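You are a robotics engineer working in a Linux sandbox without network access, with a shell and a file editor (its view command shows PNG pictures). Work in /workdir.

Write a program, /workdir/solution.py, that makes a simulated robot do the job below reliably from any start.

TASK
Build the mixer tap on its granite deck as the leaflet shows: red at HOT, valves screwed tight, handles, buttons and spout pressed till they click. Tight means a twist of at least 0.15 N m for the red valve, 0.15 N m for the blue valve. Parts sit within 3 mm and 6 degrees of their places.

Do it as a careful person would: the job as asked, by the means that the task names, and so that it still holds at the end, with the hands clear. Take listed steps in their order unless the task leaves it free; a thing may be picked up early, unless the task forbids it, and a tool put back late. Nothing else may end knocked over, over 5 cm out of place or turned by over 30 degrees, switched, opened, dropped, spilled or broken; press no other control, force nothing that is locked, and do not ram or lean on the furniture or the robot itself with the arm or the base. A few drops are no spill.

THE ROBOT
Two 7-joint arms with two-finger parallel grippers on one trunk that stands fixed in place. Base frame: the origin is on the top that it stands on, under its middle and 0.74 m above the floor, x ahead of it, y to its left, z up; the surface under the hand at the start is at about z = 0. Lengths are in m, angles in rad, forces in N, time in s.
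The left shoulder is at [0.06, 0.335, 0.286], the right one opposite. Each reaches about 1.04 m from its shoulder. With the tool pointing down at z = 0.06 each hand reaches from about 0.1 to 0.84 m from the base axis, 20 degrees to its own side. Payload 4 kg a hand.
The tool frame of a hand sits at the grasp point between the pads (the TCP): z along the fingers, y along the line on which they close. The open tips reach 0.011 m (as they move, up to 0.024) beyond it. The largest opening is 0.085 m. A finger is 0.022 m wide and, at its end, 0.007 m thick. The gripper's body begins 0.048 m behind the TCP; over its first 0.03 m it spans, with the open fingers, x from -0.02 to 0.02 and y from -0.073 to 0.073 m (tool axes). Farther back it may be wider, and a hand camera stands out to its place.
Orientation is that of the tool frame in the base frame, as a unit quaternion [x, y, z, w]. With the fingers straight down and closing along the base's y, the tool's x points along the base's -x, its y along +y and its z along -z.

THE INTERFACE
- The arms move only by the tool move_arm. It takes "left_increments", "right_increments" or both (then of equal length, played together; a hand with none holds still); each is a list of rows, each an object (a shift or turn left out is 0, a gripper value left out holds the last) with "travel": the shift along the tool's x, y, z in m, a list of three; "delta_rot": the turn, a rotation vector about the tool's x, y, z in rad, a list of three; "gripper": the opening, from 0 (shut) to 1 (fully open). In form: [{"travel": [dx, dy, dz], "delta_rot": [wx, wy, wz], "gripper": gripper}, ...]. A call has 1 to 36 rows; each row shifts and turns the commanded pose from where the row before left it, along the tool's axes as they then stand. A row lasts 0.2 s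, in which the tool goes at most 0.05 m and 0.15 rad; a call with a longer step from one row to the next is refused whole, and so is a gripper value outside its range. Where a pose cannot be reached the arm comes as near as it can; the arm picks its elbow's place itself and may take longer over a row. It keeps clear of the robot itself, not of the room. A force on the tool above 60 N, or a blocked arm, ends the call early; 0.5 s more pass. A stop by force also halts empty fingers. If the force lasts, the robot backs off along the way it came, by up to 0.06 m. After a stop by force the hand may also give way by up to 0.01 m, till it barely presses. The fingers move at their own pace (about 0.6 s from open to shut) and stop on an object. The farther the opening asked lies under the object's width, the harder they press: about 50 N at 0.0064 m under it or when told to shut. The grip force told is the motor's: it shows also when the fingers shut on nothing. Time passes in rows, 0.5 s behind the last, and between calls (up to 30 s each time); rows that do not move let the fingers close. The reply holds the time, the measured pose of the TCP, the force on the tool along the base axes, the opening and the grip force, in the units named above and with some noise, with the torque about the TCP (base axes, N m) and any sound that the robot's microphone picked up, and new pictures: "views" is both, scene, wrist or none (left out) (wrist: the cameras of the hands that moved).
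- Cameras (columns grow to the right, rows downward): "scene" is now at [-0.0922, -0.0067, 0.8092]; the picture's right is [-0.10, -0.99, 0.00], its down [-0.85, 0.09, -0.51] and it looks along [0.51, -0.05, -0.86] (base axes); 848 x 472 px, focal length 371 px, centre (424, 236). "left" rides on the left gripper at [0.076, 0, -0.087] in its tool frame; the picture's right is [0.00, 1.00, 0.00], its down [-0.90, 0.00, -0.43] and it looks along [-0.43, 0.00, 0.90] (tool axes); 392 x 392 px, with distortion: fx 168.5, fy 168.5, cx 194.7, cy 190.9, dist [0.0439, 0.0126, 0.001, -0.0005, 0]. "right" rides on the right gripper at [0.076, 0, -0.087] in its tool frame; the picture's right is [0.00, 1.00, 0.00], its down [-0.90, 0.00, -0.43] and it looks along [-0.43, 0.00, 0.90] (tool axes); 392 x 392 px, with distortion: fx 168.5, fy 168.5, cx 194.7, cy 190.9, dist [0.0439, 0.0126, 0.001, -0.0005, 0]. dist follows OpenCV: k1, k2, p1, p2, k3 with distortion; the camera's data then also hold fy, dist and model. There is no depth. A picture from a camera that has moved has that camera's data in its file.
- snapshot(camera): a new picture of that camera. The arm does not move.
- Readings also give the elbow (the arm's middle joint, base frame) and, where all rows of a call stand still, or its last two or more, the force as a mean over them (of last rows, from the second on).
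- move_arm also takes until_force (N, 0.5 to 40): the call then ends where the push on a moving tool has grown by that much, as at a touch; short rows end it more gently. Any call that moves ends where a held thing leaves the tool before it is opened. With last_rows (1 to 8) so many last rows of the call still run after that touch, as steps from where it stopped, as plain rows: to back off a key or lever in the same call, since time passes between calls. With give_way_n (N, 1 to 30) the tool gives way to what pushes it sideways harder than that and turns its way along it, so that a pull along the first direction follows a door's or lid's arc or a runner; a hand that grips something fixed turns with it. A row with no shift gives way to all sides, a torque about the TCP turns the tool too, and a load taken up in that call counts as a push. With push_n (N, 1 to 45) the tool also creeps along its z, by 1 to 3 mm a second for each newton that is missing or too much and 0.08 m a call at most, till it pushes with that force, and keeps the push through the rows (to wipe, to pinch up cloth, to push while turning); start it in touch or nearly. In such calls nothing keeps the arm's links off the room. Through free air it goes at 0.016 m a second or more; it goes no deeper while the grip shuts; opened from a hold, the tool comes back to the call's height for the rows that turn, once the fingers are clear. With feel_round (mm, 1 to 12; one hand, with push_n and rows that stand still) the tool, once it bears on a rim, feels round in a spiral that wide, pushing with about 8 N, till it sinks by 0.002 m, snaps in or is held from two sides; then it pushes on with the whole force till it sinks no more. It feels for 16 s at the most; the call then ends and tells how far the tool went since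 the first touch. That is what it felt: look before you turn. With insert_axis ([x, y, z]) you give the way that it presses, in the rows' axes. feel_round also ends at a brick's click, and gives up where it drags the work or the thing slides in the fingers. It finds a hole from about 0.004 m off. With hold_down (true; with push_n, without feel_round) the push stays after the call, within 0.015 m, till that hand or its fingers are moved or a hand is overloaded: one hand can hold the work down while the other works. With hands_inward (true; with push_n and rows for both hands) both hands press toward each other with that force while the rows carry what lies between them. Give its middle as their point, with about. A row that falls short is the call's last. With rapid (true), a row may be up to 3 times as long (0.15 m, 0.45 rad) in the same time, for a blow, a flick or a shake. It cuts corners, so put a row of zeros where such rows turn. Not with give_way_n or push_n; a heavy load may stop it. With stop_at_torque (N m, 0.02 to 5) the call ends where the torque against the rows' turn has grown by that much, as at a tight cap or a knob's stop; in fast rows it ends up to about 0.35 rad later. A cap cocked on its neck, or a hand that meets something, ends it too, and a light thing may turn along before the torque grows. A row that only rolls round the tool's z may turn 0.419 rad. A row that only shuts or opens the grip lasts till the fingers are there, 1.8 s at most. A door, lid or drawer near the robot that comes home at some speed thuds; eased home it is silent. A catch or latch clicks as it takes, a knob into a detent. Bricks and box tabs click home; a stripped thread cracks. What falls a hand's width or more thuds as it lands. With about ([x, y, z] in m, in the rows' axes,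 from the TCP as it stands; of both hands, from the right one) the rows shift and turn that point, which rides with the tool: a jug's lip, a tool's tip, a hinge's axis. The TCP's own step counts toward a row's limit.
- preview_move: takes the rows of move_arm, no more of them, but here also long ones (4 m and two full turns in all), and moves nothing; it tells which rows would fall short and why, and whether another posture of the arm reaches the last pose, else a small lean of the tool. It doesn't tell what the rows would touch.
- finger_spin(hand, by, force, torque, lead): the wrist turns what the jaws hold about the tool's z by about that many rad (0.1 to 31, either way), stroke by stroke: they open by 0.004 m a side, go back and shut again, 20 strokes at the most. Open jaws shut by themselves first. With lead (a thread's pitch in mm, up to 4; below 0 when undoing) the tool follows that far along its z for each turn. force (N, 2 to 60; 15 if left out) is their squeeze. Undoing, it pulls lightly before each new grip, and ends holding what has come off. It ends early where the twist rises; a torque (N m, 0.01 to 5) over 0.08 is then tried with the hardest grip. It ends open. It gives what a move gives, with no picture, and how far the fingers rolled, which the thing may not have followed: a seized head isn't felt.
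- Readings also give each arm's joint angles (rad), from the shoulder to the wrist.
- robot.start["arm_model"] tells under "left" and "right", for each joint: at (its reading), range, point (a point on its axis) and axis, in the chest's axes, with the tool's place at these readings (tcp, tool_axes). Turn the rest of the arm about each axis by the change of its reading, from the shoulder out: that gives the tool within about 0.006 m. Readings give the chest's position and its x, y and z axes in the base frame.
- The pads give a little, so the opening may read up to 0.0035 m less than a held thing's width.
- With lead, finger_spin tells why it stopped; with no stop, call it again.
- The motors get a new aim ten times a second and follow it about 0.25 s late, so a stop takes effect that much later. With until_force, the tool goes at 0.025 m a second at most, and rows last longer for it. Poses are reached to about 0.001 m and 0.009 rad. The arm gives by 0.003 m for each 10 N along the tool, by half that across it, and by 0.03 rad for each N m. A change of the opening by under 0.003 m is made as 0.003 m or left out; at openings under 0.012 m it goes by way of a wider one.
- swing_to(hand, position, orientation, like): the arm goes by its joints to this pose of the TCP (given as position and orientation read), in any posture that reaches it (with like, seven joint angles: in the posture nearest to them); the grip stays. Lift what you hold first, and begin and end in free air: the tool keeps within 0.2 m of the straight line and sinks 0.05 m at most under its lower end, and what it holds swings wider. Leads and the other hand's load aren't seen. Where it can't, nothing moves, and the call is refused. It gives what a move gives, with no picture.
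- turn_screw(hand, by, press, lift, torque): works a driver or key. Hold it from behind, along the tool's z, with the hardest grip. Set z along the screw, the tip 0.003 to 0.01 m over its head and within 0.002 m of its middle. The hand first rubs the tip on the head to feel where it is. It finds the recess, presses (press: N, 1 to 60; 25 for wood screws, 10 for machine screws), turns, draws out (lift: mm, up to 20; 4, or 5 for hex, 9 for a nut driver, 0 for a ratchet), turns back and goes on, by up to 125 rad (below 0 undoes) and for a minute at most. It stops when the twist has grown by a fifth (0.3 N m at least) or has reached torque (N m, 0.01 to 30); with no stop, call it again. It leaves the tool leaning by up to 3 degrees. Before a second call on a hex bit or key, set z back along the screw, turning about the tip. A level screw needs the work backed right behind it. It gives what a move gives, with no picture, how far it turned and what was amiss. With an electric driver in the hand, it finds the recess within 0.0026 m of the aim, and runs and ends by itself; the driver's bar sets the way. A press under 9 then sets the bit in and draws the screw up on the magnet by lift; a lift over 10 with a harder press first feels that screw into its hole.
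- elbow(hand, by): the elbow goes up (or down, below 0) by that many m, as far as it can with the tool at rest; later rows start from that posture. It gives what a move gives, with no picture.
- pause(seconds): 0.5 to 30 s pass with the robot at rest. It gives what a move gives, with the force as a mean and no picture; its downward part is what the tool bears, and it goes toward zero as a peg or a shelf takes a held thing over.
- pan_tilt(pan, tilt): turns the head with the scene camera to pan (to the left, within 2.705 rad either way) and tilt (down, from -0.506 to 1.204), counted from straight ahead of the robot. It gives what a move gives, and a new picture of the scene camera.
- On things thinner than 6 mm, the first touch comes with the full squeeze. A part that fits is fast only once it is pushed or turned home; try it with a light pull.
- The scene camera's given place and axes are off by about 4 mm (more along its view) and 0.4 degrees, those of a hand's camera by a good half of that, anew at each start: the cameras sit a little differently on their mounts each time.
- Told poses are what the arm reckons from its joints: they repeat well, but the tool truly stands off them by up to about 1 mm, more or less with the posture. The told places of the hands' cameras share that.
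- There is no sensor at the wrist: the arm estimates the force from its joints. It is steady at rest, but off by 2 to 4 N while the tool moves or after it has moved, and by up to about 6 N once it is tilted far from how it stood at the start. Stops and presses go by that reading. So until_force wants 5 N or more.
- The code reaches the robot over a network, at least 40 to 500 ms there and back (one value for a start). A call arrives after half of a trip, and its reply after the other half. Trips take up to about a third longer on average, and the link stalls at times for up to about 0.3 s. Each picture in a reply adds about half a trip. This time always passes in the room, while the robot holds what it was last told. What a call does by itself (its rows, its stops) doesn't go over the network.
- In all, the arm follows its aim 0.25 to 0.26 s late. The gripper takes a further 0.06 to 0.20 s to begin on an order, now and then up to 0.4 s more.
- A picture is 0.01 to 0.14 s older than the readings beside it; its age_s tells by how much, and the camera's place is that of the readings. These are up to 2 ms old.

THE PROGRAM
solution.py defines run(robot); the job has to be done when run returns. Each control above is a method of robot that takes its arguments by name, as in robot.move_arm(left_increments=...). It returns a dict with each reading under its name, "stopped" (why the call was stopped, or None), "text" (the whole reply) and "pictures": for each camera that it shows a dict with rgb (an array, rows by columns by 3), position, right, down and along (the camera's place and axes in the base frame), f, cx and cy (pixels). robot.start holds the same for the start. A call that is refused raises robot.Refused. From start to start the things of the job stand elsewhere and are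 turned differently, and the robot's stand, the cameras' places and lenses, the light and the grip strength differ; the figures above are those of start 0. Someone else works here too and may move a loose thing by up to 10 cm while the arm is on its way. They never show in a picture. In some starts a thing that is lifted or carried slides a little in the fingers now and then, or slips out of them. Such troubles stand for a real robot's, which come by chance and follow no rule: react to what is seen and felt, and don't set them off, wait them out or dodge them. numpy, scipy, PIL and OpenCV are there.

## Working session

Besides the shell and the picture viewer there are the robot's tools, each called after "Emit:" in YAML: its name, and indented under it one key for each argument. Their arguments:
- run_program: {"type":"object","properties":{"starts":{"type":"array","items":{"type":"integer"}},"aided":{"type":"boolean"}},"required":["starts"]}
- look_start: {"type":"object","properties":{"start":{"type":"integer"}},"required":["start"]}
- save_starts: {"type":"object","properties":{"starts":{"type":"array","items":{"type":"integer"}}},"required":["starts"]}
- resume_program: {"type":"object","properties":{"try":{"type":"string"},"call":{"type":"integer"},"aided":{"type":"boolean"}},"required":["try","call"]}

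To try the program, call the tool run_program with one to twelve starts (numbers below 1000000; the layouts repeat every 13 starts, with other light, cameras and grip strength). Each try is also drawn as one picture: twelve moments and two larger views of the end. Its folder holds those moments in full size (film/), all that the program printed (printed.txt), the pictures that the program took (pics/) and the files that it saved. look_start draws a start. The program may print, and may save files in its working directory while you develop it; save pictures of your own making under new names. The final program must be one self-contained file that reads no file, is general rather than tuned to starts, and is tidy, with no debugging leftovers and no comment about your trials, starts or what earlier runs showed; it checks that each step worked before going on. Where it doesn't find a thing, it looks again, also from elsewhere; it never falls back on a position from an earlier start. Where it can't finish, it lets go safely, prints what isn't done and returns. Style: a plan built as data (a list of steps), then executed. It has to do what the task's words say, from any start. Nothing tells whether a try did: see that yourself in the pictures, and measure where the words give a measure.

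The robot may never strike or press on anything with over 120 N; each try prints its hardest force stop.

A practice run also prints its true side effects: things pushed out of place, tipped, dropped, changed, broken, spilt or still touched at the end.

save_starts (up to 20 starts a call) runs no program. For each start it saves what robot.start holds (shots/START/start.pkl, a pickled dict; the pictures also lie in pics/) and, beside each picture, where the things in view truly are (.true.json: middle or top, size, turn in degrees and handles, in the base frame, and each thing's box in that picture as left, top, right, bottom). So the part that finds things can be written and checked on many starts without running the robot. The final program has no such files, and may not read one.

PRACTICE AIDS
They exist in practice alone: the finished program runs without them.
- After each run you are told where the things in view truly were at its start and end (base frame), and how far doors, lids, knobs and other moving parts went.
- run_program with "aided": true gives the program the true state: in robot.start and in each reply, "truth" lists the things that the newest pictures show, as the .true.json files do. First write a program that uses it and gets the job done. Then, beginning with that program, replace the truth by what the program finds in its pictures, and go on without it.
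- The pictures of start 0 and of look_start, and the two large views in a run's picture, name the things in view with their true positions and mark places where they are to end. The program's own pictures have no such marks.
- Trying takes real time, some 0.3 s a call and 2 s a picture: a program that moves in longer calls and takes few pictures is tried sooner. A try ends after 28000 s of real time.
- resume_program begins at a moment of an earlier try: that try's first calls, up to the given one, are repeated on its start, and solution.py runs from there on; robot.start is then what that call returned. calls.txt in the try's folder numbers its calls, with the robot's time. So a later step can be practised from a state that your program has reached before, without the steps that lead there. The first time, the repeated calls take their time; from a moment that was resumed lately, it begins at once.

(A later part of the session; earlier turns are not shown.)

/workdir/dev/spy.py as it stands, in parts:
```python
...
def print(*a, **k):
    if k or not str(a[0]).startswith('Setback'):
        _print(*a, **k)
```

View /tmp/m132.png

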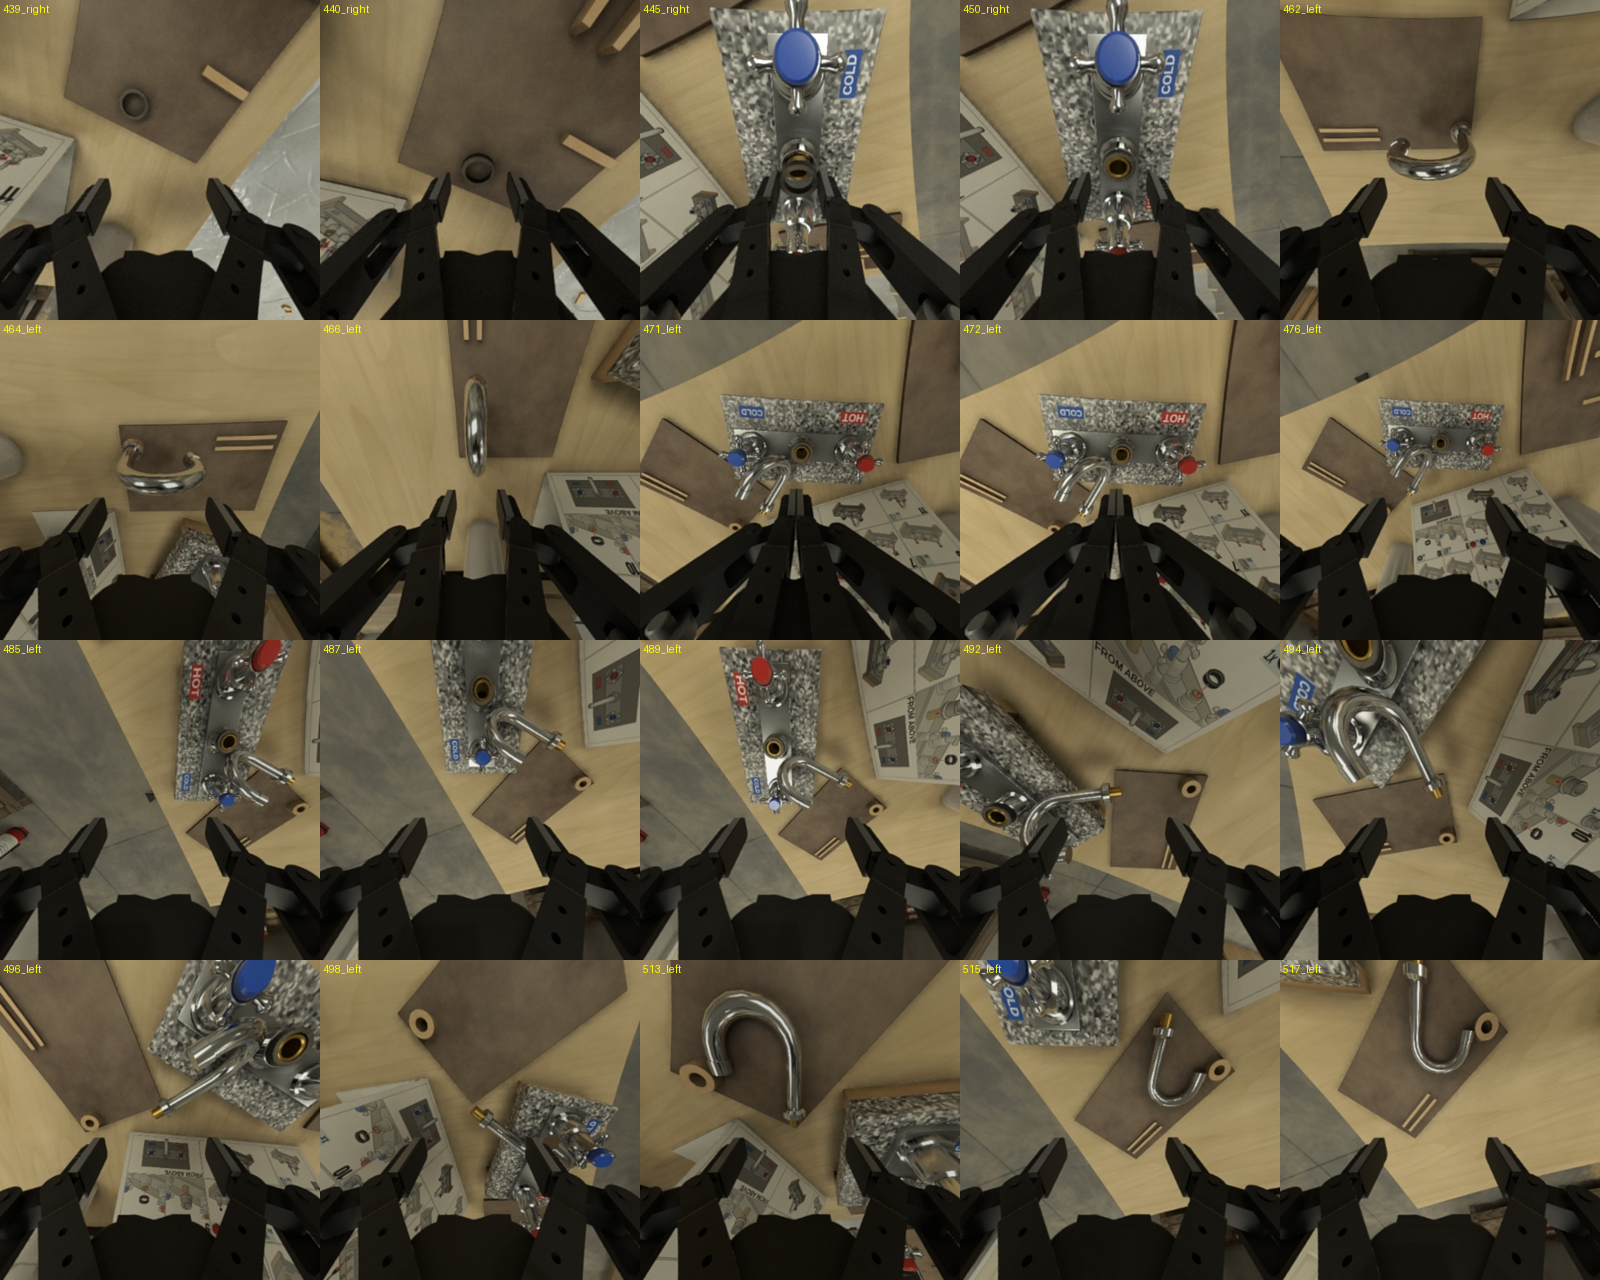

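```bash
cd /workdir && sed -n 1470,1600p solution.py; sed -n 1722,1900p solution.py
```

```text
    def around(self, step, but=None):
        """The columns that stand up round a socket."""
        columns = self.columns(but)
        apart = norm(columns[:, :2] - step.frame(self.deck, 0)[:2, 3], axis=1)
        return columns[(apart > 0.01) & (columns[:, 2] > self.deck[2, 3] + 0.012)]

    def outline(self, width=None):
        """The hand with its load, or with its fingers at an opening."""
        return self.load.outline if self.load else hand_outline(self.hand.width if width is None else width)

    def route(self, goal, columns, width=None):
        """A way for the hand, on which its fingers may be going to another opening."""
        widths = [None] if width is None else np.linspace(self.hand.width, width, 3)
        return self.hand.route(goal, np.vstack([self.outline(each) for each in widths]), columns, low=bool(self.load))

    # ---- Moving about

    def use(self, hand):
        """Work with one hand, the other parked. A hand's camera is calibrated when it is first needed."""
        if self.hand not in (None, hand):
            self.hand.park()
        self.hand = hand
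        if hand and not hand.calibrated:
            self.learn_deck()

    def hand_for(self, *frames):
        def strain(hand):
            spans = [norm(frame[:2, 3] - hand.shoulder[:2]) for frame in frames]
            return max(max(spans) - 0.62, 0.3 - min(spans), 0) + 0.05 * (hand is not self.hand)
        return min(self.hands, key=strain)

    def approach(self, goal, but=None, width=None, **options):
        """Go to a pose: briskly as long as there is room to spare, and the rest of the way by touch."""
        hand, columns = self.hand, self.columns(but)
        roomy = lifted_clear(goal, self.outline(width), columns, 0.006)
        way = self.route(roomy, columns, width)
        if roomy[2, 3] > goal[2, 3]:
            if hand.move(*way, width=width) and not hand.move(goal, step=0.005, until_force=12):
                self.give_up_on(goal)
            way = []
        hand.move(*way, width=width, **options)

    def give_up_on(self, tool):
        self.thwarted.append(tool)
        self.hand.rise(0.05)
        raise Setback("the hand met something on its way down")

    def look_from(self, *choices):
        """A view from the first of these poses that the arm can get to, raised where it has to be."""
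        width = None if self.load else FULL_WIDTH
        outline, columns = self.outline(width), self.columns()
        for tool in choices:
            tool = lifted_clear(self.hand.in_reach(lifted_clear(tool, outline, columns)), outline, columns)
            way = self.route(tool, columns, width)
            if abs(self.hand.roll(tool)) < ROLL_RANGE and self.hand.can_follow(way):
                view = self.hand.look(*way, width=width)
                if self.hand.reply["stopped"]:
                    self.give_up_on(tool)
                return view
        raise Setback("the arm can't get to where it has to look from")

    def look_down(self, spot, yaw, z=0.2, or_back=True):
        """A view with the camera over a spot, headed along `yaw`, the opposite way or as nearly as the arm allows."""
        yaws = yaw + np.array([0] + [np.pi] * or_back + [0.6, -0.6, 1.2, -1.2, 1.8, -1.8])
        return self.look_from(*(raised_to(tool_down(spot + CAMERA_BEHIND * heading(each), each), z) for each in yaws))

    # ---- The deck

    def learn_deck(self):
        hand = self.hand
        views = []
        for y, z, yaw, tilt in ((0.04, 0.2, 0, (0, 0)), (0.09, 0.08, 0, (0, 0)), (-0.09, 0.08, 0, (0, 0)),
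                                (0, 0.08, -0.5, (0, 0)), (0, 0.08, 0.5, (0, 0)), (0, 0.08, 1.5, (0, 0)),
                                (0, 0.095, 0.5, (0.3, 0)), (0, 0.095, 0, (-0.3, 0)), (0, 0.095, 0, (0, 0.3)),
                                (0, 0.095, 0, (0, -0.3))):
            tools = [self.deck @ tool_down((0, y * hand.sign, z), hand.sign * (side + yaw)) @ pose(turn=(*tilt, 0))
                     for side in (np.pi / 2, -np.pi / 2)]
            views.append(self.look_from(*tools))
        found = calibrate(views, hand.mount, self.deck)
        if found is None:
            self.deck = raised_to(self.overview()[1], self.deck[2, 3])
            raise Setback("the views of the granite don't agree")
        hand.mount, deck = found
        if self.speckle is None:
            fit, speckle = map_deck([view.with_mount(hand.mount) for view in views], deck)
            if fit.support < 0.35:
                raise Setback("the deck's sockets are not seen")
            self.deck, self.speckle = fit.frame, speckle
        hand.calibrated = True

    def sight_deck(self, view):
        """Set the deck where a view shows it. Tells how far that is from where it was thought to be."""
        for within in (0.006, 0.03):
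            seen = register(view, self.deck, self.speckle, within)
            if seen is not None:
                before, self.deck = self.deck, raised_to(seen, self.deck[2, 3])
                return norm(carry(before, (0, 0.1, 0)) - carry(self.deck, (0, 0.1, 0)))
        return None

    def seek_deck(self):
        hand = self.hand
        for _ in range(2):
            if self.sight_deck(self.look_down(self.deck[:3, 3], yaw_of(hand.aim), 0.24)) is not None:
                return
            self.deck = raised_to(self.overview()[1], self.deck[2, 3])
            self.use(hand)
        raise Setback("the deck is not found")

    # ---- Finding the parts

    def missing(self):
        kinds = [step.kind for step in PLAN if step not in self.done]
        for part in self.loose:
            kinds.remove(part.kind)
        return kinds

    def lose(self, part, frame):
        self.loose = [other for other in self.loose if other is not part]
        middle = carry(frame, part.kind.middle)
        earlier = [point for point in self.trails[part.kind][:1] if norm((point - middle)[:2]) > 0.04]
        self.trails[part.kind] = [middle] + earlier

    def survey(self, area, z=0.2):
        self.use(self.hand_for(area, self.deck))
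        outward = np.copysign(1, carry(inverse(self.deck), area[:3, 3])[1])
        return [self.look_down(carry(area, (x, y * outward, 0)), yaw_of(area) + outward * np.pi / 2, z)
                for x, y in SURVEY_SPOTS]

    def prepare(self):
        for hand in self.hands:
            hand.park()
        if not part.refound or kind in (PLATE, SPOUT):
            return False
        grasps = (leaning(kind.tips * UP, yaw, lean, kind.width) for yaw in kind.grip_yaws for lean in GRIP_LEANS)
        return all(clearance(part.frame @ grasp, hand_outline(kind.width + ROOMY), others) < 0 for grasp in grasps)

    def inspect(self, part, grasp):
        """Set a part's frame from close views, ending with the open fingers over it. Tells whether it is there."""
        kind, hand = part.kind, self.hand
        if kind is SPOUT:
            middle = carry(part.frame, (ARCH_RADIUS, 0, 0))
            views = [self.look_down(middle + side * 0.07 * part.frame[:3, 1], yaw_of(part.frame) - side * np.pi / 2,
                                    part.frame[2, 3] + 0.178, or_back=False).whole() for side in (-1, 1)]
            part.frame, spread = spout_near(views, part.frame), SPOUT_SPREAD
        else:
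            views = [self.look_from(*(raised_to(part.frame @ grasp @ pose((x, y, 0)), 0.1 + part.frame[2, 3])
                                      for x, y in ((-0.06, 0.03), (-0.06, -0.03), (0, 0.05), (0, -0.05))))]
            aslant = (0.002, 0.02, 0.02) if tilt_of(part.frame) > 0.001 else (0.0003, 0, 0)
            spread = (0.005, 0.005, *aslant, 0.05 if kind.marks else 0)
        fit = fit_edges(views, part.frame, kind.edges, spread, (0.003, 0.002, 0.0012, 0.0008))
        plain = kind.plain * (0.6 if part.refound else 1)
        if fit.support < plain:
            return False
        part.frame = fit.frame
        hover = shifted(part.frame @ grasp, (kind.height - kind.tips + HOVER) * UP)
        self.approach(hover, part, kind.width + ROOMY, still=1, views="wrist")
        views.append(hand.view().whole())
        last = fit_edges(views[-1:], part.frame, kind.edges, np.minimum(spread, 0.002))
        fit = fit_edges(views, part.frame, kind.edges, np.minimum(spread, (0.002,) * 3 + (0.02,) * 3))
        part.frame = fit.frame
        return last.support > plain

    # ---- Choosing how to carry a part

    def misgiving(self, tool):
        return 3 * sum(norm(tool - tried) < 0.4 for tried in self.thwarted)

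    def transfers(self, part, step):
        """Ways to take a part to its place: their cost, the hand, the tool's pose on the part, the part's new frame."""
        kind = part.kind
        others, round_socket = self.columns(but=part), self.around(step, but=part)
        outline = hand_outline(kind.width + ROOMY)
        shifts = PLATE_GRIPS if kind is PLATE else (0,)
        for hand, yaw, lean, along in itertools.product(self.hands, kind.grip_yaws, GRIP_LEANS, shifts):
            grasp = leaning((0, along, kind.tips + 0.011 * abs(lean)), yaw, lean, kind.width)
            taking = hand.strain(part.frame @ grasp, outline, others, kind.height - kind.tips + HOVER)
            if taking == np.inf:
                continue
            turns = np.linspace(0, 2 * np.pi, kind.symmetry or 12, endpoint=False)
            placing, turn = min((hand.strain(step.frame(self.deck, step.seat, turn) @ grasp, outline, round_socket,
                                             step.entry - step.seat + HOVER) + 0.4 * np.cos(turn + yaw) ** 2, turn)
                                for turn in turns)
            cost = taking + placing + 4 * abs(lean) + 200 * abs(along) + self.misgiving(part.frame @ grasp)
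            yield cost, hand, grasp, step.frame(self.deck, step.seat, turn)

    def landings(self, kind, landed, spots):
        """Costs and frames for setting down a part that is turned like `landed`. The spout needs its socket."""
        yaws = np.arange(12) * np.pi / 6
        if kind is SPOUT and tilt_of(landed) < 0.3:
            return [(0, LAST_STEP.frame(self.deck, LAST_STEP.seat, yaw)) for yaw in yaws]
        size = max(np.hypot(x, y) + radius for x, y, _, radius in Part(kind, landed).columns)
        return [(60 * max(size + 0.025 - room, 0), upright(spot, yaw) @ landed) for spot, room in spots for yaw in yaws]

    def regrips(self, part, spots):
        """Ways to set a fallen part down upright, or else in the open, in the form of `transfers`."""
        kind, others = part.kind, self.columns(but=part)
        waist = BODIES[kind].waist * UP
        floor = max(BODIES[kind].lowest(part.frame), MAT_TOP * on_mat(carry(part.frame, waist), self.mats, 0.008))

        def strain(hand, tool, width):
            return hand.strain(tool, hand_outline(width + SNUG), others, 0.05)

        picks = [(cost + strain(hand, part.frame @ grasp, span(kind, grasp)) + self.misgiving(part.frame @ grasp),
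                  hand, grasp, landed) for cost, grasp, landed in fallen_grips(part, floor) for hand in self.hands]
        for cost, hand, grasp, landed in cheapest(picks, 24):
            for cramped, frame in self.landings(kind, landed, spots):
                total = cost + cramped + strain(hand, frame @ grasp, span(kind, grasp))
                if total < np.inf and tilt_of(frame) > 0.3:
                    yaw = top_heading(frame) if frame[2, 2] > -0.9 else yaw_of(frame @ grasp)
                    next_grips = [leaning(carry(frame, waist), yaw + turn, lean, kind.width)
                                  for turn, lean in ((0, 0.9), (np.pi, -0.75))]
                    total += 2 * min(strain(hand, tool, kind.width) for tool in next_grips)
                yield total + 6 * norm(frame[:3, 3] - part.middle), hand, grasp, frame

    def choose(self, part, ways):
        """The best of the ways to carry a part that the arm can follow."""
        ways = [(cost + 0.4 * (hand is not self.hand) + 1.0 * (not hand.calibrated), hand, grasp, frame)
                for cost, hand, grasp, frame in ways]
        columns = self.columns(but=part)
        for _, hand, grasp, frame in cheapest(ways, 40):
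            self.use(hand)
            taken, load = part.frame @ grasp, Load(part, inverse(grasp), span(part.kind, grasp))
            there = self.route(taken, columns, FULL_WIDTH)
            if hand.can_follow(there + hand.route(frame @ grasp, load.outline, columns, taken, low=True)):
                return grasp, frame
        raise Crowded(part)

    # ---- Handling

    def holds(self):
        return abs(self.hand.width - self.load.width) < 0.003

    def close_on(self, part, grasp):
        hand, goal = self.hand, part.frame @ grasp
        self.lose(part, part.frame)
        if hand.steer(shifted(goal, 0.004 * UP), step=0.005, until_force=10):
            hand.steer(goal)
        elif (hand.tool - goal)[2, 3] > 0.006:
            self.give_up_on(goal)
        held = inverse(hand.tool) @ part.frame
        hand.grip(0)
        self.load = Load(part, shifted(held, (0, -carry(held, grasp[:3, 3])[1], 0)), hand.width)
        if not (-0.0045 < hand.width - part.kind.width < 0.0028 if self.ready(part) else hand.width > 0.005):
            self.thwarted.append(goal)
            self.let_go()
            raise Setback("the fingers did not close on it as they should")

    def take(self, part, grasp):
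        self.close_on(part, grasp)
        if part.refound and part.columns[:, 2].max() < self.deck[2, 3]:
            self.draw_out(part)
        self.hand.rise(0.03)
        if not self.holds():
            raise Setback("it slipped in the fingers")

    def draw_out(self, part):
        """Draw a part sideways till none of it is under the deck, where it would catch as it is lifted."""
        points = np.vstack([part.kind.marks.points, (0, 0, 0)]) if part.kind is SPOUT else part.kind.feet[:, :3]
        points = carry(inverse(self.deck) @ part.frame, points)[:, :2]
        half = np.add(DECK_HALF, part.kind.bulk[0][3] + 0.008)
        if (abs(points) < half).all(1).any():
            abreast = [points[abs(points[:, 1 - axis]) < half[1 - axis], axis] for axis in (0, 1)]
            ways = [(half[axis] - (sign * abreast[axis]).min()) * sign * self.deck[:3, axis]
                    for axis in (0, 1) for sign in (-1, 1)]
            lifted = shifted(self.hand.aim, 0.008 * UP)
            self.hand.move(lifted, shifted(lifted, min(ways, key=norm) + 0.004 * UP), step=0.005, until_force=15)

    def let_go(self, rise=0.05):
        hand, kind, held = self.hand, self.load.part.kind, self.load.held
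        self.lose(self.load.part, hand.tool @ held)
        self.load = None
        hand.grip(max(hand.width, kind.width) + ROOMY)
        if kind is SPOUT:
            hand.move(hand.aim @ pose((0, 0, -0.08 * (abs(held[1, 1]) < 0.7))), step=0.015)
            hand.grip(FULL_WIDTH)
        hand.rise(max(kind.height - kind.tips + HOVER + 0.01, rise), still=1, views="wrist")

    def set_down(self, frame):
        """Stand the held part at a frame, by touch. Where it then rests is left to be seen."""
        hand, tool = self.hand, frame @ inverse(self.load.held)
        if hand.width > 0.003:
            with suppress(Setback):
                self.approach(shifted(tool, 0.03 * UP))
        if hand.width > 0.003:
            hand.steer(shifted(tool, -0.003 * UP), step=0.004, until_force=5)
        self.let_go()

    def put_back(self):
        self.set_down(self.load.part.frame)

    def turn_up(self, part, spare=SNUG):
        """Bring a fallen part a step nearer to standing in the open."""
        self.lose(part, part.frame)
        spots = [(spot, room) for spot, room in bare_spots(self.head_view(), self.mats) if self.from_robot(spot) > 0.25]
        ways = list(self.regrips(part, spots))
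        if part.kind in (SLEEVE, BUSH):  # their two ends are alike
            flip = pose(part.kind.height * UP, (np.pi, 0, 0))
            ways += [(cost, hand, flip @ grasp, frame @ flip)
                     for cost, hand, grasp, frame in self.regrips(Part(part.kind, part.frame @ flip), spots)]
        grasp, frame = self.choose(part, ways)
        self.approach(shifted(part.frame @ grasp, 0.05 * UP), width=span(part.kind, grasp) + spare)
        self.take(part, grasp)
        if part.kind is not SPOUT or tilt_of(frame) > 0.3:
            return self.set_down(frame)
        turn = yaw_of(inverse(self.deck) @ frame)
        if not self.insert(LAST_STEP, turn):
            raise Setback("it slipped out of the fingers")
        self.let_go()
        self.loose.append(Part(SPOUT, LAST_STEP.frame(self.deck, LAST_STEP.seat + LAST_STEP.proud, turn) @ SPOUT_LEAN))
```

```bash
cd /workdir && sed -n 1075,1425p solution.py; sed -n 595,610p solution.py; ls dev; cat dev/mk.sh
```

```text
    return shifted(tool, np.max(margin - over, where=beside < margin, initial=0) * UP)


def between(start, goal, share):
    change = inverse(start) @ goal
    return start @ pose(change[:3, 3] * share, turn_of(change) * share)


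def rows_along(way, step, turn=0.14):
    rows = []
    for start, goal in zip(way, way[1:]):
        change = inverse(start) @ goal
        shift, spin = change[:3, 3], turn_of(change)
        count = int(np.ceil(max(norm(shift) / step, norm(spin) / turn) - 1e-4))
        rows += [{"travel": (shift @ pose(turn=spin * i / count)[:3, :3] / count).tolist(),
                  "delta_rot": (spin / count).tolist()} for i in range(count)]
    return rows


class Hand:
    """An arm: its last readings, the pose that it was last sent to (`aim`) and its camera."""

    def __init__(self, robot, side):
        self.robot, self.side = robot, side
        self.sign = 1 if side == "left" else -1
        self.shoulder = np.add(robot.start["chest position"], robot.start["arm_model"][side]["point"][1])
        self.heard = ""
        self.read(robot.start)
        self.aim = self.tool
        self.mount = inverse(self.tool) @ camera_frame(robot.start["pictures"][side])
        self.calibrated = False

    def read(self, reply):
        turn = Rotation.from_quat(reply[f"{self.side}_orientation"]).as_rotvec()
        self.tool = pose(reply[f"{self.side}_position"], turn)
        self.width = reply[f"{self.side}_grip_width"]
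        self.heard += str(reply.get("heard", ""))
        self.reply = reply

    def control(self, name, **arguments):
        """Run one of the robot's own controls, after which the aim is wherever the tool stands."""
        self.read(getattr(self.robot, name)(hand=self.side, **arguments))
        self.aim = self.tool
        return self.reply

    def play(self, rows, views="none", **options):
        """Run rows. Tells whether they ran to their end."""
        while rows:
            batch, rows = rows[:36], rows[36:]
            self.read(self.robot.move_arm(**{f"{self.side}_increments": batch},
                                          views="none" if rows else views, **options))
            if self.reply["stopped"]:
                break
        off = inverse(self.aim) @ self.tool
        self.aim = between(self.aim, self.tool, 0.3 if norm(turn_of(off)) < 0.03 else 1)
        if self.reply["stopped"] or norm(off[:3, 3]) > 0.003:
            self.aim[:3, 3] = self.tool[:3, 3]
        return not self.reply["stopped"]

    def move(self, *goals, width=None, step=0.045, still=0, **options):
        rows = rows_along([self.aim, *goals], step)
        rows += [STILL] * (still if rows else max(still, 1))
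        if width is not None:
            rows[0] = {**rows[0], "gripper": float(np.clip(width / FULL_WIDTH, 0, 1))}
        self.aim = (self.aim, *goals)[-1]
        return self.play(rows, **options)

    def grip(self, width, **options):
        return self.play([{"gripper": float(np.clip(width / FULL_WIDTH, 0, 1))}], **options)

    def steer(self, goal, **options):
        """Go a short way to `goal`, making up for how far the tool stands off its aim."""
        return self.move(shifted(goal, self.aim[:3, 3] - self.tool[:3, 3]), **options)

    def rise(self, by, **options):
        return self.move(shifted(self.aim, by * UP), step=0.015, **options)

    def push(self, force, rows=15, **options):
        """Press straight down with a force."""
        return self.play([STILL] * rows, push_n=force, insert_axis=(-self.tool[2, :3]).tolist(), **options)

    def bear(self, force):
        """Go down on what the hand touches until it pushes back with a force. Fast rows press on past the stop."""
        step = 0.002 + 0.0003 * max(force - HARDEST_STOP, 0)
        goal = shifted(self.aim, -(force / ARM_STIFFNESS + 0.004) * UP)
        return self.move(goal, step=step, until_force=min(force, HARDEST_STOP))

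    def view(self):
        if self.side not in self.reply["pictures"]:
            self.move(views="wrist")
        return View(self.reply["pictures"][self.side], self.tool @ self.mount, self.tool)

    def look(self, *goals, **options):
        self.move(*goals, still=1, views="wrist", **options)
        return self.view()

    def bearing(self, point):
        x, y, _ = self.shoulder - point
        return np.arctan2(y, x)

    def roll(self, tool):
        """How far the hand is rolled from looking at its own shoulder."""
        return wrap(yaw_of(tool) - self.bearing(carry(tool, (0, 0, -TOOL_LENGTH))))

    def present_roll(self):
        by_joint = -self.sign * self.reply[f"{self.side}_joint angles"][6]
        return by_joint + wrap(self.roll(self.aim) - by_joint)

    def reaches(self, tool):
        return REACH[0] <= norm(carry(tool, (0, 0, -TOOL_LENGTH)) - self.shoulder) <= REACH[1]

    def manages(self, tool):
        return self.reaches(tool) and abs(self.roll(tool)) < ROLL_RANGE

    def strain(self, tool, outline, columns, lift):
        """How awkward it is to come down by `lift` to a pose; infinite where the arm can't."""
        if not (self.manages(tool) and self.manages(shifted(tool, lift * UP))):
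            return np.inf
        room = clearance(tool, outline, columns)
        if room < -0.01:
            return np.inf
        return 0.1 * self.roll(tool) ** 2 + 80 * max(0.008 - room, 0) + 400 * max(-room, 0) + 15 * (room < -0.003)

    def in_reach(self, tool):
        """The pose, leant to or from the shoulder as far as the arm needs to reach it."""
        axis = unit(np.cross(UP, self.shoulder - tool[:3, 3]))
        leant = (pose(tool[:3, 3], lean * axis) @ shifted(tool, -tool[:3, 3]) for lean in LEANS)
        return next(filter(self.reaches, leant), tool)

    def at_least(self, tool, height):
        return self.in_reach(raised_to(tool, max(tool[2, 3], height)))

    def clear_height(self, start, goal, outline, columns):
        """How high the tool has to be to pass from one pose to another."""
        shares = np.linspace(0, 1, 3 * len(rows_along([start, goal], 0.045, 0.3)) + 1)
        for height in np.arange(0.05, 0.45, 0.01):
            ends = self.at_least(start, height), self.at_least(goal, height)
            if all(clearance(between(*ends, share), outline, columns) > 0.011 for share in shares):
                break
        return height

    def route(self, goal, outline, columns, start=None, low=False):
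        """Up, across just clear of the columns and down to `goal`, rolling the way that the wrist allows.

        A low route climbs only where it has to, so that what it carries has not far to fall.
        """
        rolls = self.present_roll() if start is None else self.roll(start), self.roll(goal)
        start = self.aim if start is None else start
        way, columns = [start, goal], np.vstack([columns, RACKS])
        if abs(rolls[1] - rolls[0]) > 1 or norm((goal - start)[:3, 3]) > 0.1:
            middle = (start[:3, 3] + goal[:3, 3]) / 2
            way.insert(1, tool_down(middle, self.bearing(middle) + np.mean(rolls)))
            if low:
                stations = [between(a, b, share) for a, b in zip(way, way[1:]) for share in (0.25, 0.5, 0.75, 1)]
                way[1:-1] = [raised_to(station, min(start[2, 3], goal[2, 3])) for station in stations[:-1]]
        legs = [self.clear_height(a, b, outline, columns) for a, b in zip(way, way[1:])]
        ahead, behind = np.maximum.accumulate(legs[::-1])[::-1], np.maximum.accumulate(legs)
        legs = np.minimum(ahead, behind) if low else np.maximum(ahead, behind)
        heights = np.maximum(np.append(legs, 0), np.append(0, legs))
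        return [self.at_least(point, height) for point, height in zip(way, heights)] + [goal]

    def can_follow(self, way):
        rows = rows_along([self.aim, *way], 2.0, 3.0) or [STILL]
        try:
            return "fall short" not in self.robot.preview_move(**{f"{self.side}_increments": rows})["text"]
        except self.robot.Refused:
            return False

    def park(self):
        rest = tool_down((0.42, 0.54 * self.sign, 0.40), self.sign * (np.pi / 2 + 0.5))
        self.move(self.at_least(self.aim, 0.38))
        self.control("swing_to", position=rest[:3, 3].tolist(),
                     orientation=Rotation.from_matrix(rest[:3, :3]).as_quat().tolist(), like=PARK_POSTURE)
        self.aim = rest


# ----------------------------------------------------------------------------------------------
# The plan, in the leaflet's order. Heights are those of a part's foot over the granite.
# ----------------------------------------------------------------------------------------------

@dataclass(eq=False)
class Step:
    kind: Kind
    socket: str
    entry: float  # where it meets what it goes on or into
    caught: float  # under which it can only be on its way there
    seat: float  # where it ends
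    finish: str = "lay"
    proud: float = 0.0  # how far over its seat it stands before it is screwed or pressed home
    forces: tuple = ()  # with which it is pressed home while it is still held

    def __str__(self):
        return f"{self.kind.name} ({self.socket})"

    def frame(self, deck, height, turn=0.0):
        return deck @ upright((0, SOCKETS[self.socket], height), turn)


PLAN = [
    Step(PLATE, "middle", 0.05, 0.021, 0.0, "bed"),
    Step(RED_VALVE, "hot", 0.027, 0.0245, 0.015, "screw", 0.007),
    Step(BLUE_VALVE, "cold", 0.027, 0.0245, 0.015, "screw", 0.007),
    Step(ROSETTE, "hot", 0.071, 0.022, 0.01),
    Step(ROSETTE, "cold", 0.071, 0.022, 0.01),
    Step(SHROUD, "hot", 0.071, 0.034, 0.02),
    Step(SHROUD, "cold", 0.071, 0.034, 0.02),
    Step(SLEEVE, "hot", 0.071, 0.063, 0.05),
    Step(SLEEVE, "cold", 0.071, 0.063, 0.05),
    Step(HANDLE, "hot", 0.071, 0.058, 0.05, "click", 0.0015, (26,)),
    Step(HANDLE, "cold", 0.071, 0.058, 0.05, "click", 0.0015, (26,)),
    Step(RED_BUTTON, "hot", 0.084, 0.081, 0.077, "click", 0.0015, (26,)),
    Step(BLUE_BUTTON, "cold", 0.084, 0.081, 0.077, "click", 0.0015, (26,)),
    Step(COLLAR, "middle", 0.05, 0.018, 0.01),
    Step(BUSH, "middle", 0.05, 0.045, 0.04),
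    Step(SPOUT, "middle", 0.05, 0.042, 0.031, "click", 0.002, (26, 33, 40, 50)),
]

LAST_STEP = PLAN[-1]
THREAD_PITCH = 0.00175
TIGHT = 0.5  # N m
STROKE = 4 * np.pi / 3
HOVER = 0.01
ROOMY, SNUG = 0.016, 0.012  # by how much the fingers open wider than a part
GRIP_LEANS = (0, 0.08, -0.08, 0.16, -0.16, 0.25, -0.25, 0.35, -0.35)
PLATE_GRIPS = (0, 0.01, -0.01, 0.02, -0.02, 0.04, -0.04)  # along it from its middle
REGRIP_LEANS = np.linspace(-0.75, 1.1, 16)
SWAYS = sorted(grid(pose((-0.0015, 0, 0)), 0.006, 0.0015, 0.0015).reshape(-1, 3),
               key=lambda sway: norm(sway * (1, 2, 0)))  # how far the spout's foot may have swung in the fingers
SLIPS = sorted(grid(pose(), 0.0016, 0.0024, 0.0008).reshape(-1, 3), key=norm)[1:]  # and how far the plate may have slid
TRIES = 14
PANS = (0.0, -0.3, 0.3)
SURVEY_HALF = (0.19, 0.14)
SURVEY_SPOTS = ((0.09, -0.03), (-0.02, 0.04), (-0.07, -0.04))
DECK_COLUMNS = ([(x, y, 0, 0.028) for x in np.linspace(-0.04, 0.04, 3) for y in np.linspace(-0.1, 0.1, 6)]
                + [(x, y, 0, 0.0125) for x in np.linspace(-0.07, 0.07, 8) for y in np.linspace(-0.13, 0.13, 14)
                   if abs(x) > 0.06 or abs(y) > 0.12]
                + [(0, y, OUTER_RIM if y else MIDDLE_RIM, 0.0145) for y in SOCKETS.values()])
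LEAFLET_COLUMNS = [(x, y, top, 0.028) for x, top in ((-0.215, 0.05), (-0.24, 0.12), (-0.28, 0.2), (-0.32, 0.27))
                   for y in np.linspace(-0.33, 0.24, 17)]  # it leans back, behind the row of mats and deck
NOTHING_SEEN = (ValueError, IndexError, cv2.error)  # what working on a picture raises when it shows nothing of use


class Setback(Exception):
    """Something went otherwise than planned; the step may be tried again."""


class Crowded(Setback):
    """No hand can get at a part."""

    def __init__(self, part):
        super().__init__(f"no hand can carry the {part.kind.name}")
        self.part = part


class Stuck(Exception):
    """The job can't go on."""


@dataclass
class Load:
    """A part in the fingers."""
    part: Part
    held: np.ndarray  # its frame in the tool frame
    width: float

    @property
    def outline(self):
        discs = carry_columns(self.held, np.vstack([self.part.kind.feet, self.part.kind.bulk]))
        discs[:, 2] += discs[:, 3] * np.sin(tilt_of(self.held))
        return np.vstack([hand_outline(self.width), discs])


def first(results):
    return next(filter(None, results), None)


def cheapest(choices, count):
    """The best of some tuples that begin with their cost, leaving out the impossible."""
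    return sorted((choice for choice in choices if choice[0] < np.inf), key=lambda choice: choice[0])[:count]


def swung(held, foot):
    """The spout's frame in the tool frame once it has swung and slid in the fingers, so that its foot is at `foot`."""
    x, y, z = foot
    pads = carry(inverse(held), (0, 0, 0.012))[2]
    return held @ pose((0, 0, z + pads), (y / pads, -x / pads, 0)) @ pose((0, 0, -pads))


def span(kind, grasp):
    """How wide a part is between the fingers, with the tool at `grasp` on it."""
    endwise = min(abs(grasp[2, 1]), 1)
    if endwise < 0.2 or kind is SPOUT:
        return kind.width
    return kind.height * endwise + 2 * kind.bulk[0][3] * np.sqrt(1 - endwise ** 2)


def grip_points(part):
    """Where, and with which heading, a fallen part can be gripped, and whether that is by its waist."""
    kind, frame = part.kind, part.frame
    if kind is SPOUT:
        line = carry(frame, kind.marks.points)
        on_stem = carry(frame, BODIES[kind].waist * UP), frame[:3, 2]
        on_arch = list(zip(line, np.gradient(line, axis=0)))[14::6]
        for index, (point, (x, y, _)) in enumerate([on_stem] + on_arch):
            yield from ((point, np.arctan2(y, x) + turn, index == 0) for turn in (0, np.pi))
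        return
    yaws = list(top_heading(frame) + np.arange(12) * np.pi / 6)
    if abs(frame[2, 2]) > 0.9:
        yaws += [yaw_of(frame) + yaw for yaw in kind.grip_yaws]
    for yaw in yaws:
        x, y, endwise = abs(heading(yaw + np.pi / 2) @ frame[:3, :3])
        if endwise >= 0.2:
            yield part.middle, yaw, False
        elif kind is not HANDLE or abs(x - y) < 0.35:
            yield carry(frame, BODIES[kind].waist * UP), yaw, True


def fallen_grips(part, floor):
    """Grips on a fallen part that lies on the level `floor`, and how the hand can turn it with them.

    Held by its waist it can be stood up or laid down; held anyhow it can be moved as it lies (a tilt of None).
    Gives their cost, the tool's pose on the part, and the part's frame as it is set down over the origin.
    """
    kind, body, axis = part.kind, BODIES[part.kind], part.frame[:3, 2]
    choices = [(tilt, 0) for tilt in (0, body.lying)] + [(None, aside) for aside in (0, -0.005, 0.005, -0.01, 0.01)]
    for (point, yaw, by_waist), lean, (tilt, aside) in itertools.product(grip_points(part), REGRIP_LEANS, choices):
        x, y, endwise = abs(heading(yaw + np.pi / 2) @ part.frame[:3, :3])
        fit = by_waist or tilt is None
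        tool = tool_down(point + aside * heading(yaw), yaw) @ pose(turn=(0, lean, 0))
        pitch = np.arctan2(np.cross(UP, axis) @ tool[:3, 1], axis[2])
        landing_lean = lean if tilt is None else lean + np.copysign(tilt, pitch) - pitch
        if not (fit and REGRIP_LEANS[0] <= landing_lean <= REGRIP_LEANS[-1]) or tilt and axis[2] > -0.4:
            continue
        turned = tool_down((0, 0, 0), 0) @ pose(turn=(0, landing_lean, 0))
        landed = turned @ inverse(tool) @ part.frame
        lowest, tips = body.lowest(landed), 0.008 * tool[:3, 2]
        for up, room, slant in ((UP, tool[2, 3] - floor - 0.0015, lean),
                                (tool[:3, :3] @ turned[2, :3], 0.001 - lowest, landing_lean)):
            tips += max(0.011 * abs(np.sin(slant)) - tips @ up - room, 0) * up
        shallow = max(0.004 + tips[2] - 0.011 * abs(np.sin(lean)), 0)
        stands = tilt == 0 or by_waist and tilt_of(landed) < LEVEL_WITHIN
        still_to_do = 0 if stands else 4 if tilt else 8 + 4 * endwise * np.hypot(x, y)
        awkward = (aside / 0.006) ** 2 + lean ** 2 + landing_lean ** 2 * (8 if kind is HANDLE and stands else 1)
        cost = still_to_do + awkward + 600 * shallow
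        grasp = inverse(part.frame) @ shifted(tool, tips)
        if span(kind, grasp) + SNUG < FULL_WIDTH:
            yield (cost, grasp @ pose((0, 0, -tip_depth(span(kind, grasp)))),
                   shifted(landed, -np.append(carry(landed, kind.middle)[:2], lowest)))


class Job:
    return Kind("cross handle", [(0, 0, 0.0335, 0.029)], MAT_TOP, [circle(0.006, 0.033), circle(0.0133, 0.033)],
                0.0365, 0.012, (0.013, 0.033), knobs, 4, tuple(np.radians([45, 135, 225, 315])), plain=0.38)


def spout():
    """Its x runs from the stem to the outlet."""
    bend = np.linspace(0, np.pi, 36)
    arch = np.stack([ARCH_RADIUS * (1 - np.cos(bend)), 0 * bend, 0.104 + ARCH_RADIUS * np.sin(bend)], 1)
    line = np.vstack([np.outer(np.arange(0.042, 0.103, 0.004), UP), arch])
    bulk = [(x, 0, z + TUBE_RADIUS, TUBE_RADIUS) for x, _, z in arch[::4]] + [(0, 0, 0.032, 0.02)]
    return Kind("spout", bulk, 0.012, [], 2 * TUBE_RADIUS, 0.095, (0.024, 0.029), Tube(line, TUBE_RADIUS), 1,
                (0, np.pi), plain=0.33)


PLATE, HANDLE, SPOUT = plate(), handle(), spout()
RED_VALVE, BLUE_VALVE = valve("red valve", RED), valve("blue valve", BLUE)
bak10
bak11
bak4
bak5
bak6
bak7
bak8
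bak9
base.py
c1_vision.py
c1b_scene.py
c2_parts.py
c2b_stray.py
c3_hand.py
c4_job.py
c4_job_old.py
c9_run.py
cal0.py
cases.pkl
crop.py
crop2.py
decks.pkl
e1.py
e2.py
e3.py
e4.py
e5.py
ed1.py
ed2.py
ed3.py
ed4.py
ed5.py
ed6.py
ed7.py
ed8.py
ed9.py
final.sh
final_043.py
final_052.py
final_054.py
flip.pkl
flip_g.pkl
geo.py
geo2.py
geo3.py
heads.pkl
headviews.pkl
lib.py
mk.sh
mkcases.py
mkflip.py
mkstud.py
notes.py
odd.py
off.py
old_stray.py
p1.py
p2.py
p3.py
p4.py
rec.sh
show.py
spy.py
st1.py
stud.pkl
stud2.pkl
stud_res.pkl
sub.py
t_108.py
t_113.py
t_127.py
t_57.py
t_57b.py
t_59.py
t_70.py
t_72.py
t_79.py
t_arm.py
t_bm.py
t_c.py
t_c2.py
t_c5.py
t_cal.py
t_dk.py
t_dk2.py
t_dk3.py
t_dk4.py
t_find.py
t_flip.py
t_flip10.py
t_flip2.py
t_flip3.py
t_flip4.py
t_flip5.py
t_flip6.py
t_flip7.py
t_flip8.py
t_flip9.py
t_fs.py
t_fs2.py
t_ls.py
t_m.py
t_mats.py
t_mats2.py
t_mats3.py
t_mats4.py
t_moved.py
t_ns.py
t_nut.py
t_ov.py
t_pf.py
t_pr.py
t_rg.py
t_rg2.py
t_rt.py
t_scene.py
t_slips.py
t_so.py
t_sp2.py
t_sp3.py
t_spout.py
t_st.py
t_st2.py
t_stray.py
t_stray2.py
t_top.py
t_vh.py
t_vh2.py
t_w.py
t_watch.py
t_watch2.py
t_watch3.py
tr.sh
where.py
x1.py
x10.py
x2.py
x3.py
x4.py
x5.py
x6.py
x7.py
x7s.py
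x8.py
x9.py
#!/bin/bash
# mk.sh until
cd /workdir; cat dev/c1_vision.py dev/c2_parts.py dev/c1b_scene.py dev/c2b_stray.py dev/c3_hand.py dev/c4_job.py dev/spy.py dev/c9_run.py $2 > solution.py; echo "UNTIL = ${1:-16}" >> solution.py; python3 -c "import solution"
```

```bash
cd /workdir && cat > solution.py <<'E'
def run(robot):
    s = robot.start
    print(s["text"][:1500])
    for t in s.get("truth", []):
        if any(w in str(t) for w in ("spout", "board", "deck")):
            print(t)
    for cam in ("left", "scene"):
        r = robot.snapshot(camera=cam)
        for t in r.get("truth", []):
            if any(w in str(t) for w in ("swan", "board", "deck")):
                print(cam, t)
E
```

```text
(no output)
```

Emit:
resume_program:
  try: "054_start132"
  call: 422
  aided: true

```text
start 132: the program ran to its end; ended at 898 s after 2 calls; force stops 0; side effects: mixer spout is still touched; picture: runs/055_start132/film.png
truly, at the start (base frame, m): granite tap deck middle [0.459, 0.005, 0.062], turned 69.0 degrees; cover plate middle [0.445, -0.397, 0.022], turned 173.0 degrees; flat rosette middle [0.572, -0.28, 0.014], turned 83.0 degrees; bell shroud middle [0.565, 0.217, 0.024], turned 90.0 degrees; spline sleeve middle [0.565, 0.285, 0.017], turned 90.0 degrees; flat rosette middle [0.498, -0.271, 0.014], turned 83.0 degrees; bell shroud middle [0.495, 0.217, 0.024], turned 90.0 degrees; spline sleeve middle [0.505, 0.285, 0.017], turned 90.0 degrees; tall spout collar middle [0.415, -0.272, 0.024], turned 83.0 degrees; spout bush middle [0.341, -0.298, 0.014], turned 83.0 degrees; red valve middle [0.493, -0.337, 0.04], turned 83.0 degrees; cross handle middle [0.42, 0.225, 0.026], turned 90.0 degrees; red button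 middle [0.505, 0.35, 0.018], turned 90.0 degrees; blue valve middle [0.562, -0.346, 0.04], turned 83.0 degrees; cross handle middle [0.34, 0.225, 0.026], turned 90.0 degrees; blue button middle [0.562, 0.35, 0.018], turned 90.0 degrees
truly, at the end (base frame, m): granite tap deck middle [0.459, 0.005, 0.062], turned 69.0 degrees; cover plate middle [0.459, 0.005, 0.078], turned -111.0 degrees; flat rosette middle [0.427, -0.079, 0.088], turned 135.0 degrees; bell shroud middle [0.427, -0.08, 0.108], turned -22.0 degrees; flat rosette middle [0.493, 0.089, 0.088], turned 130.0 degrees; bell shroud middle [0.492, 0.088, 0.108], turned -20.0 degrees; tall spout collar middle [0.459, 0.004, 0.098], turned 130.0 degrees; spout bush middle [0.46, 0.005, 0.118], turned 130.0 degrees; cross handle middle [0.426, -0.079, 0.14], turned 69.0 degrees; red button middle [0.426, -0.079, 0.159], turned -21.0 degrees; cross handle middle [0.492, 0.089, 0.14], turned 69.0 degrees; blue button middle [0.492, 0.089, 0.159], turned 9.0 degrees; swan neck spout middle [0.372, 0.346, 0.095], turned 91.0 degrees; handle board middle [0.45, 0.287, 0.016], turned 91.0 degrees; mixer tap leaflet middle [0.167, -0.021, 0.133], turned 90.0 degrees; valve board middle [0.453, -0.332, 0.012], turned 83.0 degrees
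t: 897.6
left_position: [0.331, 0.3456, 0.164]
left_orientation: [1.0, 0.007, -0.027, -0.002]
left_ft_force: [-0.8, -0.5, 0.7]
left_wrist_torque: [0.21, -0.09, 0.17]
left_grip_width: 0.0209
left_finger_force: 36.2
left_joint angles: [0.017, 0.168, 0.08, 2.213, -0.009, 0.815, 0.054]
left_elbow: [0.1309, 0.334, 0.701]
right_position: [0.4199, -0.5397, 0.4002]
right_orientation: [0.859, 0.511, 0.001, -0.001]
right_ft_force: [-0.2, -0.8, -0.9]
right_wrist_torque: [0.26, -0.1, 0.19]
right_grip_width: 0.0295
right_finger_force: 0.1
right_joint angles: [-0.492, 0.244, 0.054, 1.276, -0.014, 1.621, 1.618]
right_elbow: [0.148, -0.383, 0.6939]
left joints allow a turn about the tool's z of: [3.142, -3.316]
chest position: [0.0001, -0.0001, 0.2857]
chest axes: [[1.0, 0.0, 0.0], [0.0, 1.0, 0.0], [0.0, 0.0, 1.0]]
head pan, tilt: [0.002, 0.949]
{'name': 'granite tap deck', 'centre': [0.459, 0.005, 0.062], 'size': [0.28, 0.16, 0.123], 'yaw': 69.0, 'tilt': 0, 'foot_top_z': [0.0, 0.123]}
{'name': 'tall spout collar', 'centre': [0.459, 0.004, 0.098], 'size': [0.042, 0.042, 0.03], 'yaw': 130.0, 'tilt': 0, 'foot_top_z': [0.083, 0.113]}
{'name': 'spout bush', 'centre': [0.46, 0.005, 0.118], 'size': [0.037, 0.037, 0.01], 'yaw': 130.0, 'tilt': 0, 'foot_top_z': [0.113, 0.123]}
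left {'name': 'granite tap deck', 'centre': [0.459, 0.005, 0.062], 'size': [0.28, 0.16, 0.123], 'yaw': 69.0, 'tilt': 0, 'foot_top_z': [0.0, 0.123]}
scene {'name': 'granite tap deck', 'centre': [0.459, 0.005, 0.062], 'size': [0.28, 0.16, 0.123], 'yaw': 69.0, 'tilt': 0, 'foot_top_z': [0.0, 0.123]}
```

```bash
cd /workdir && cp solution.py dev/peek.py && cp dev/final_054.py solution.py; ls -t runs | head -n 3
```

```text
055_start132
054_start132
054_start127
```

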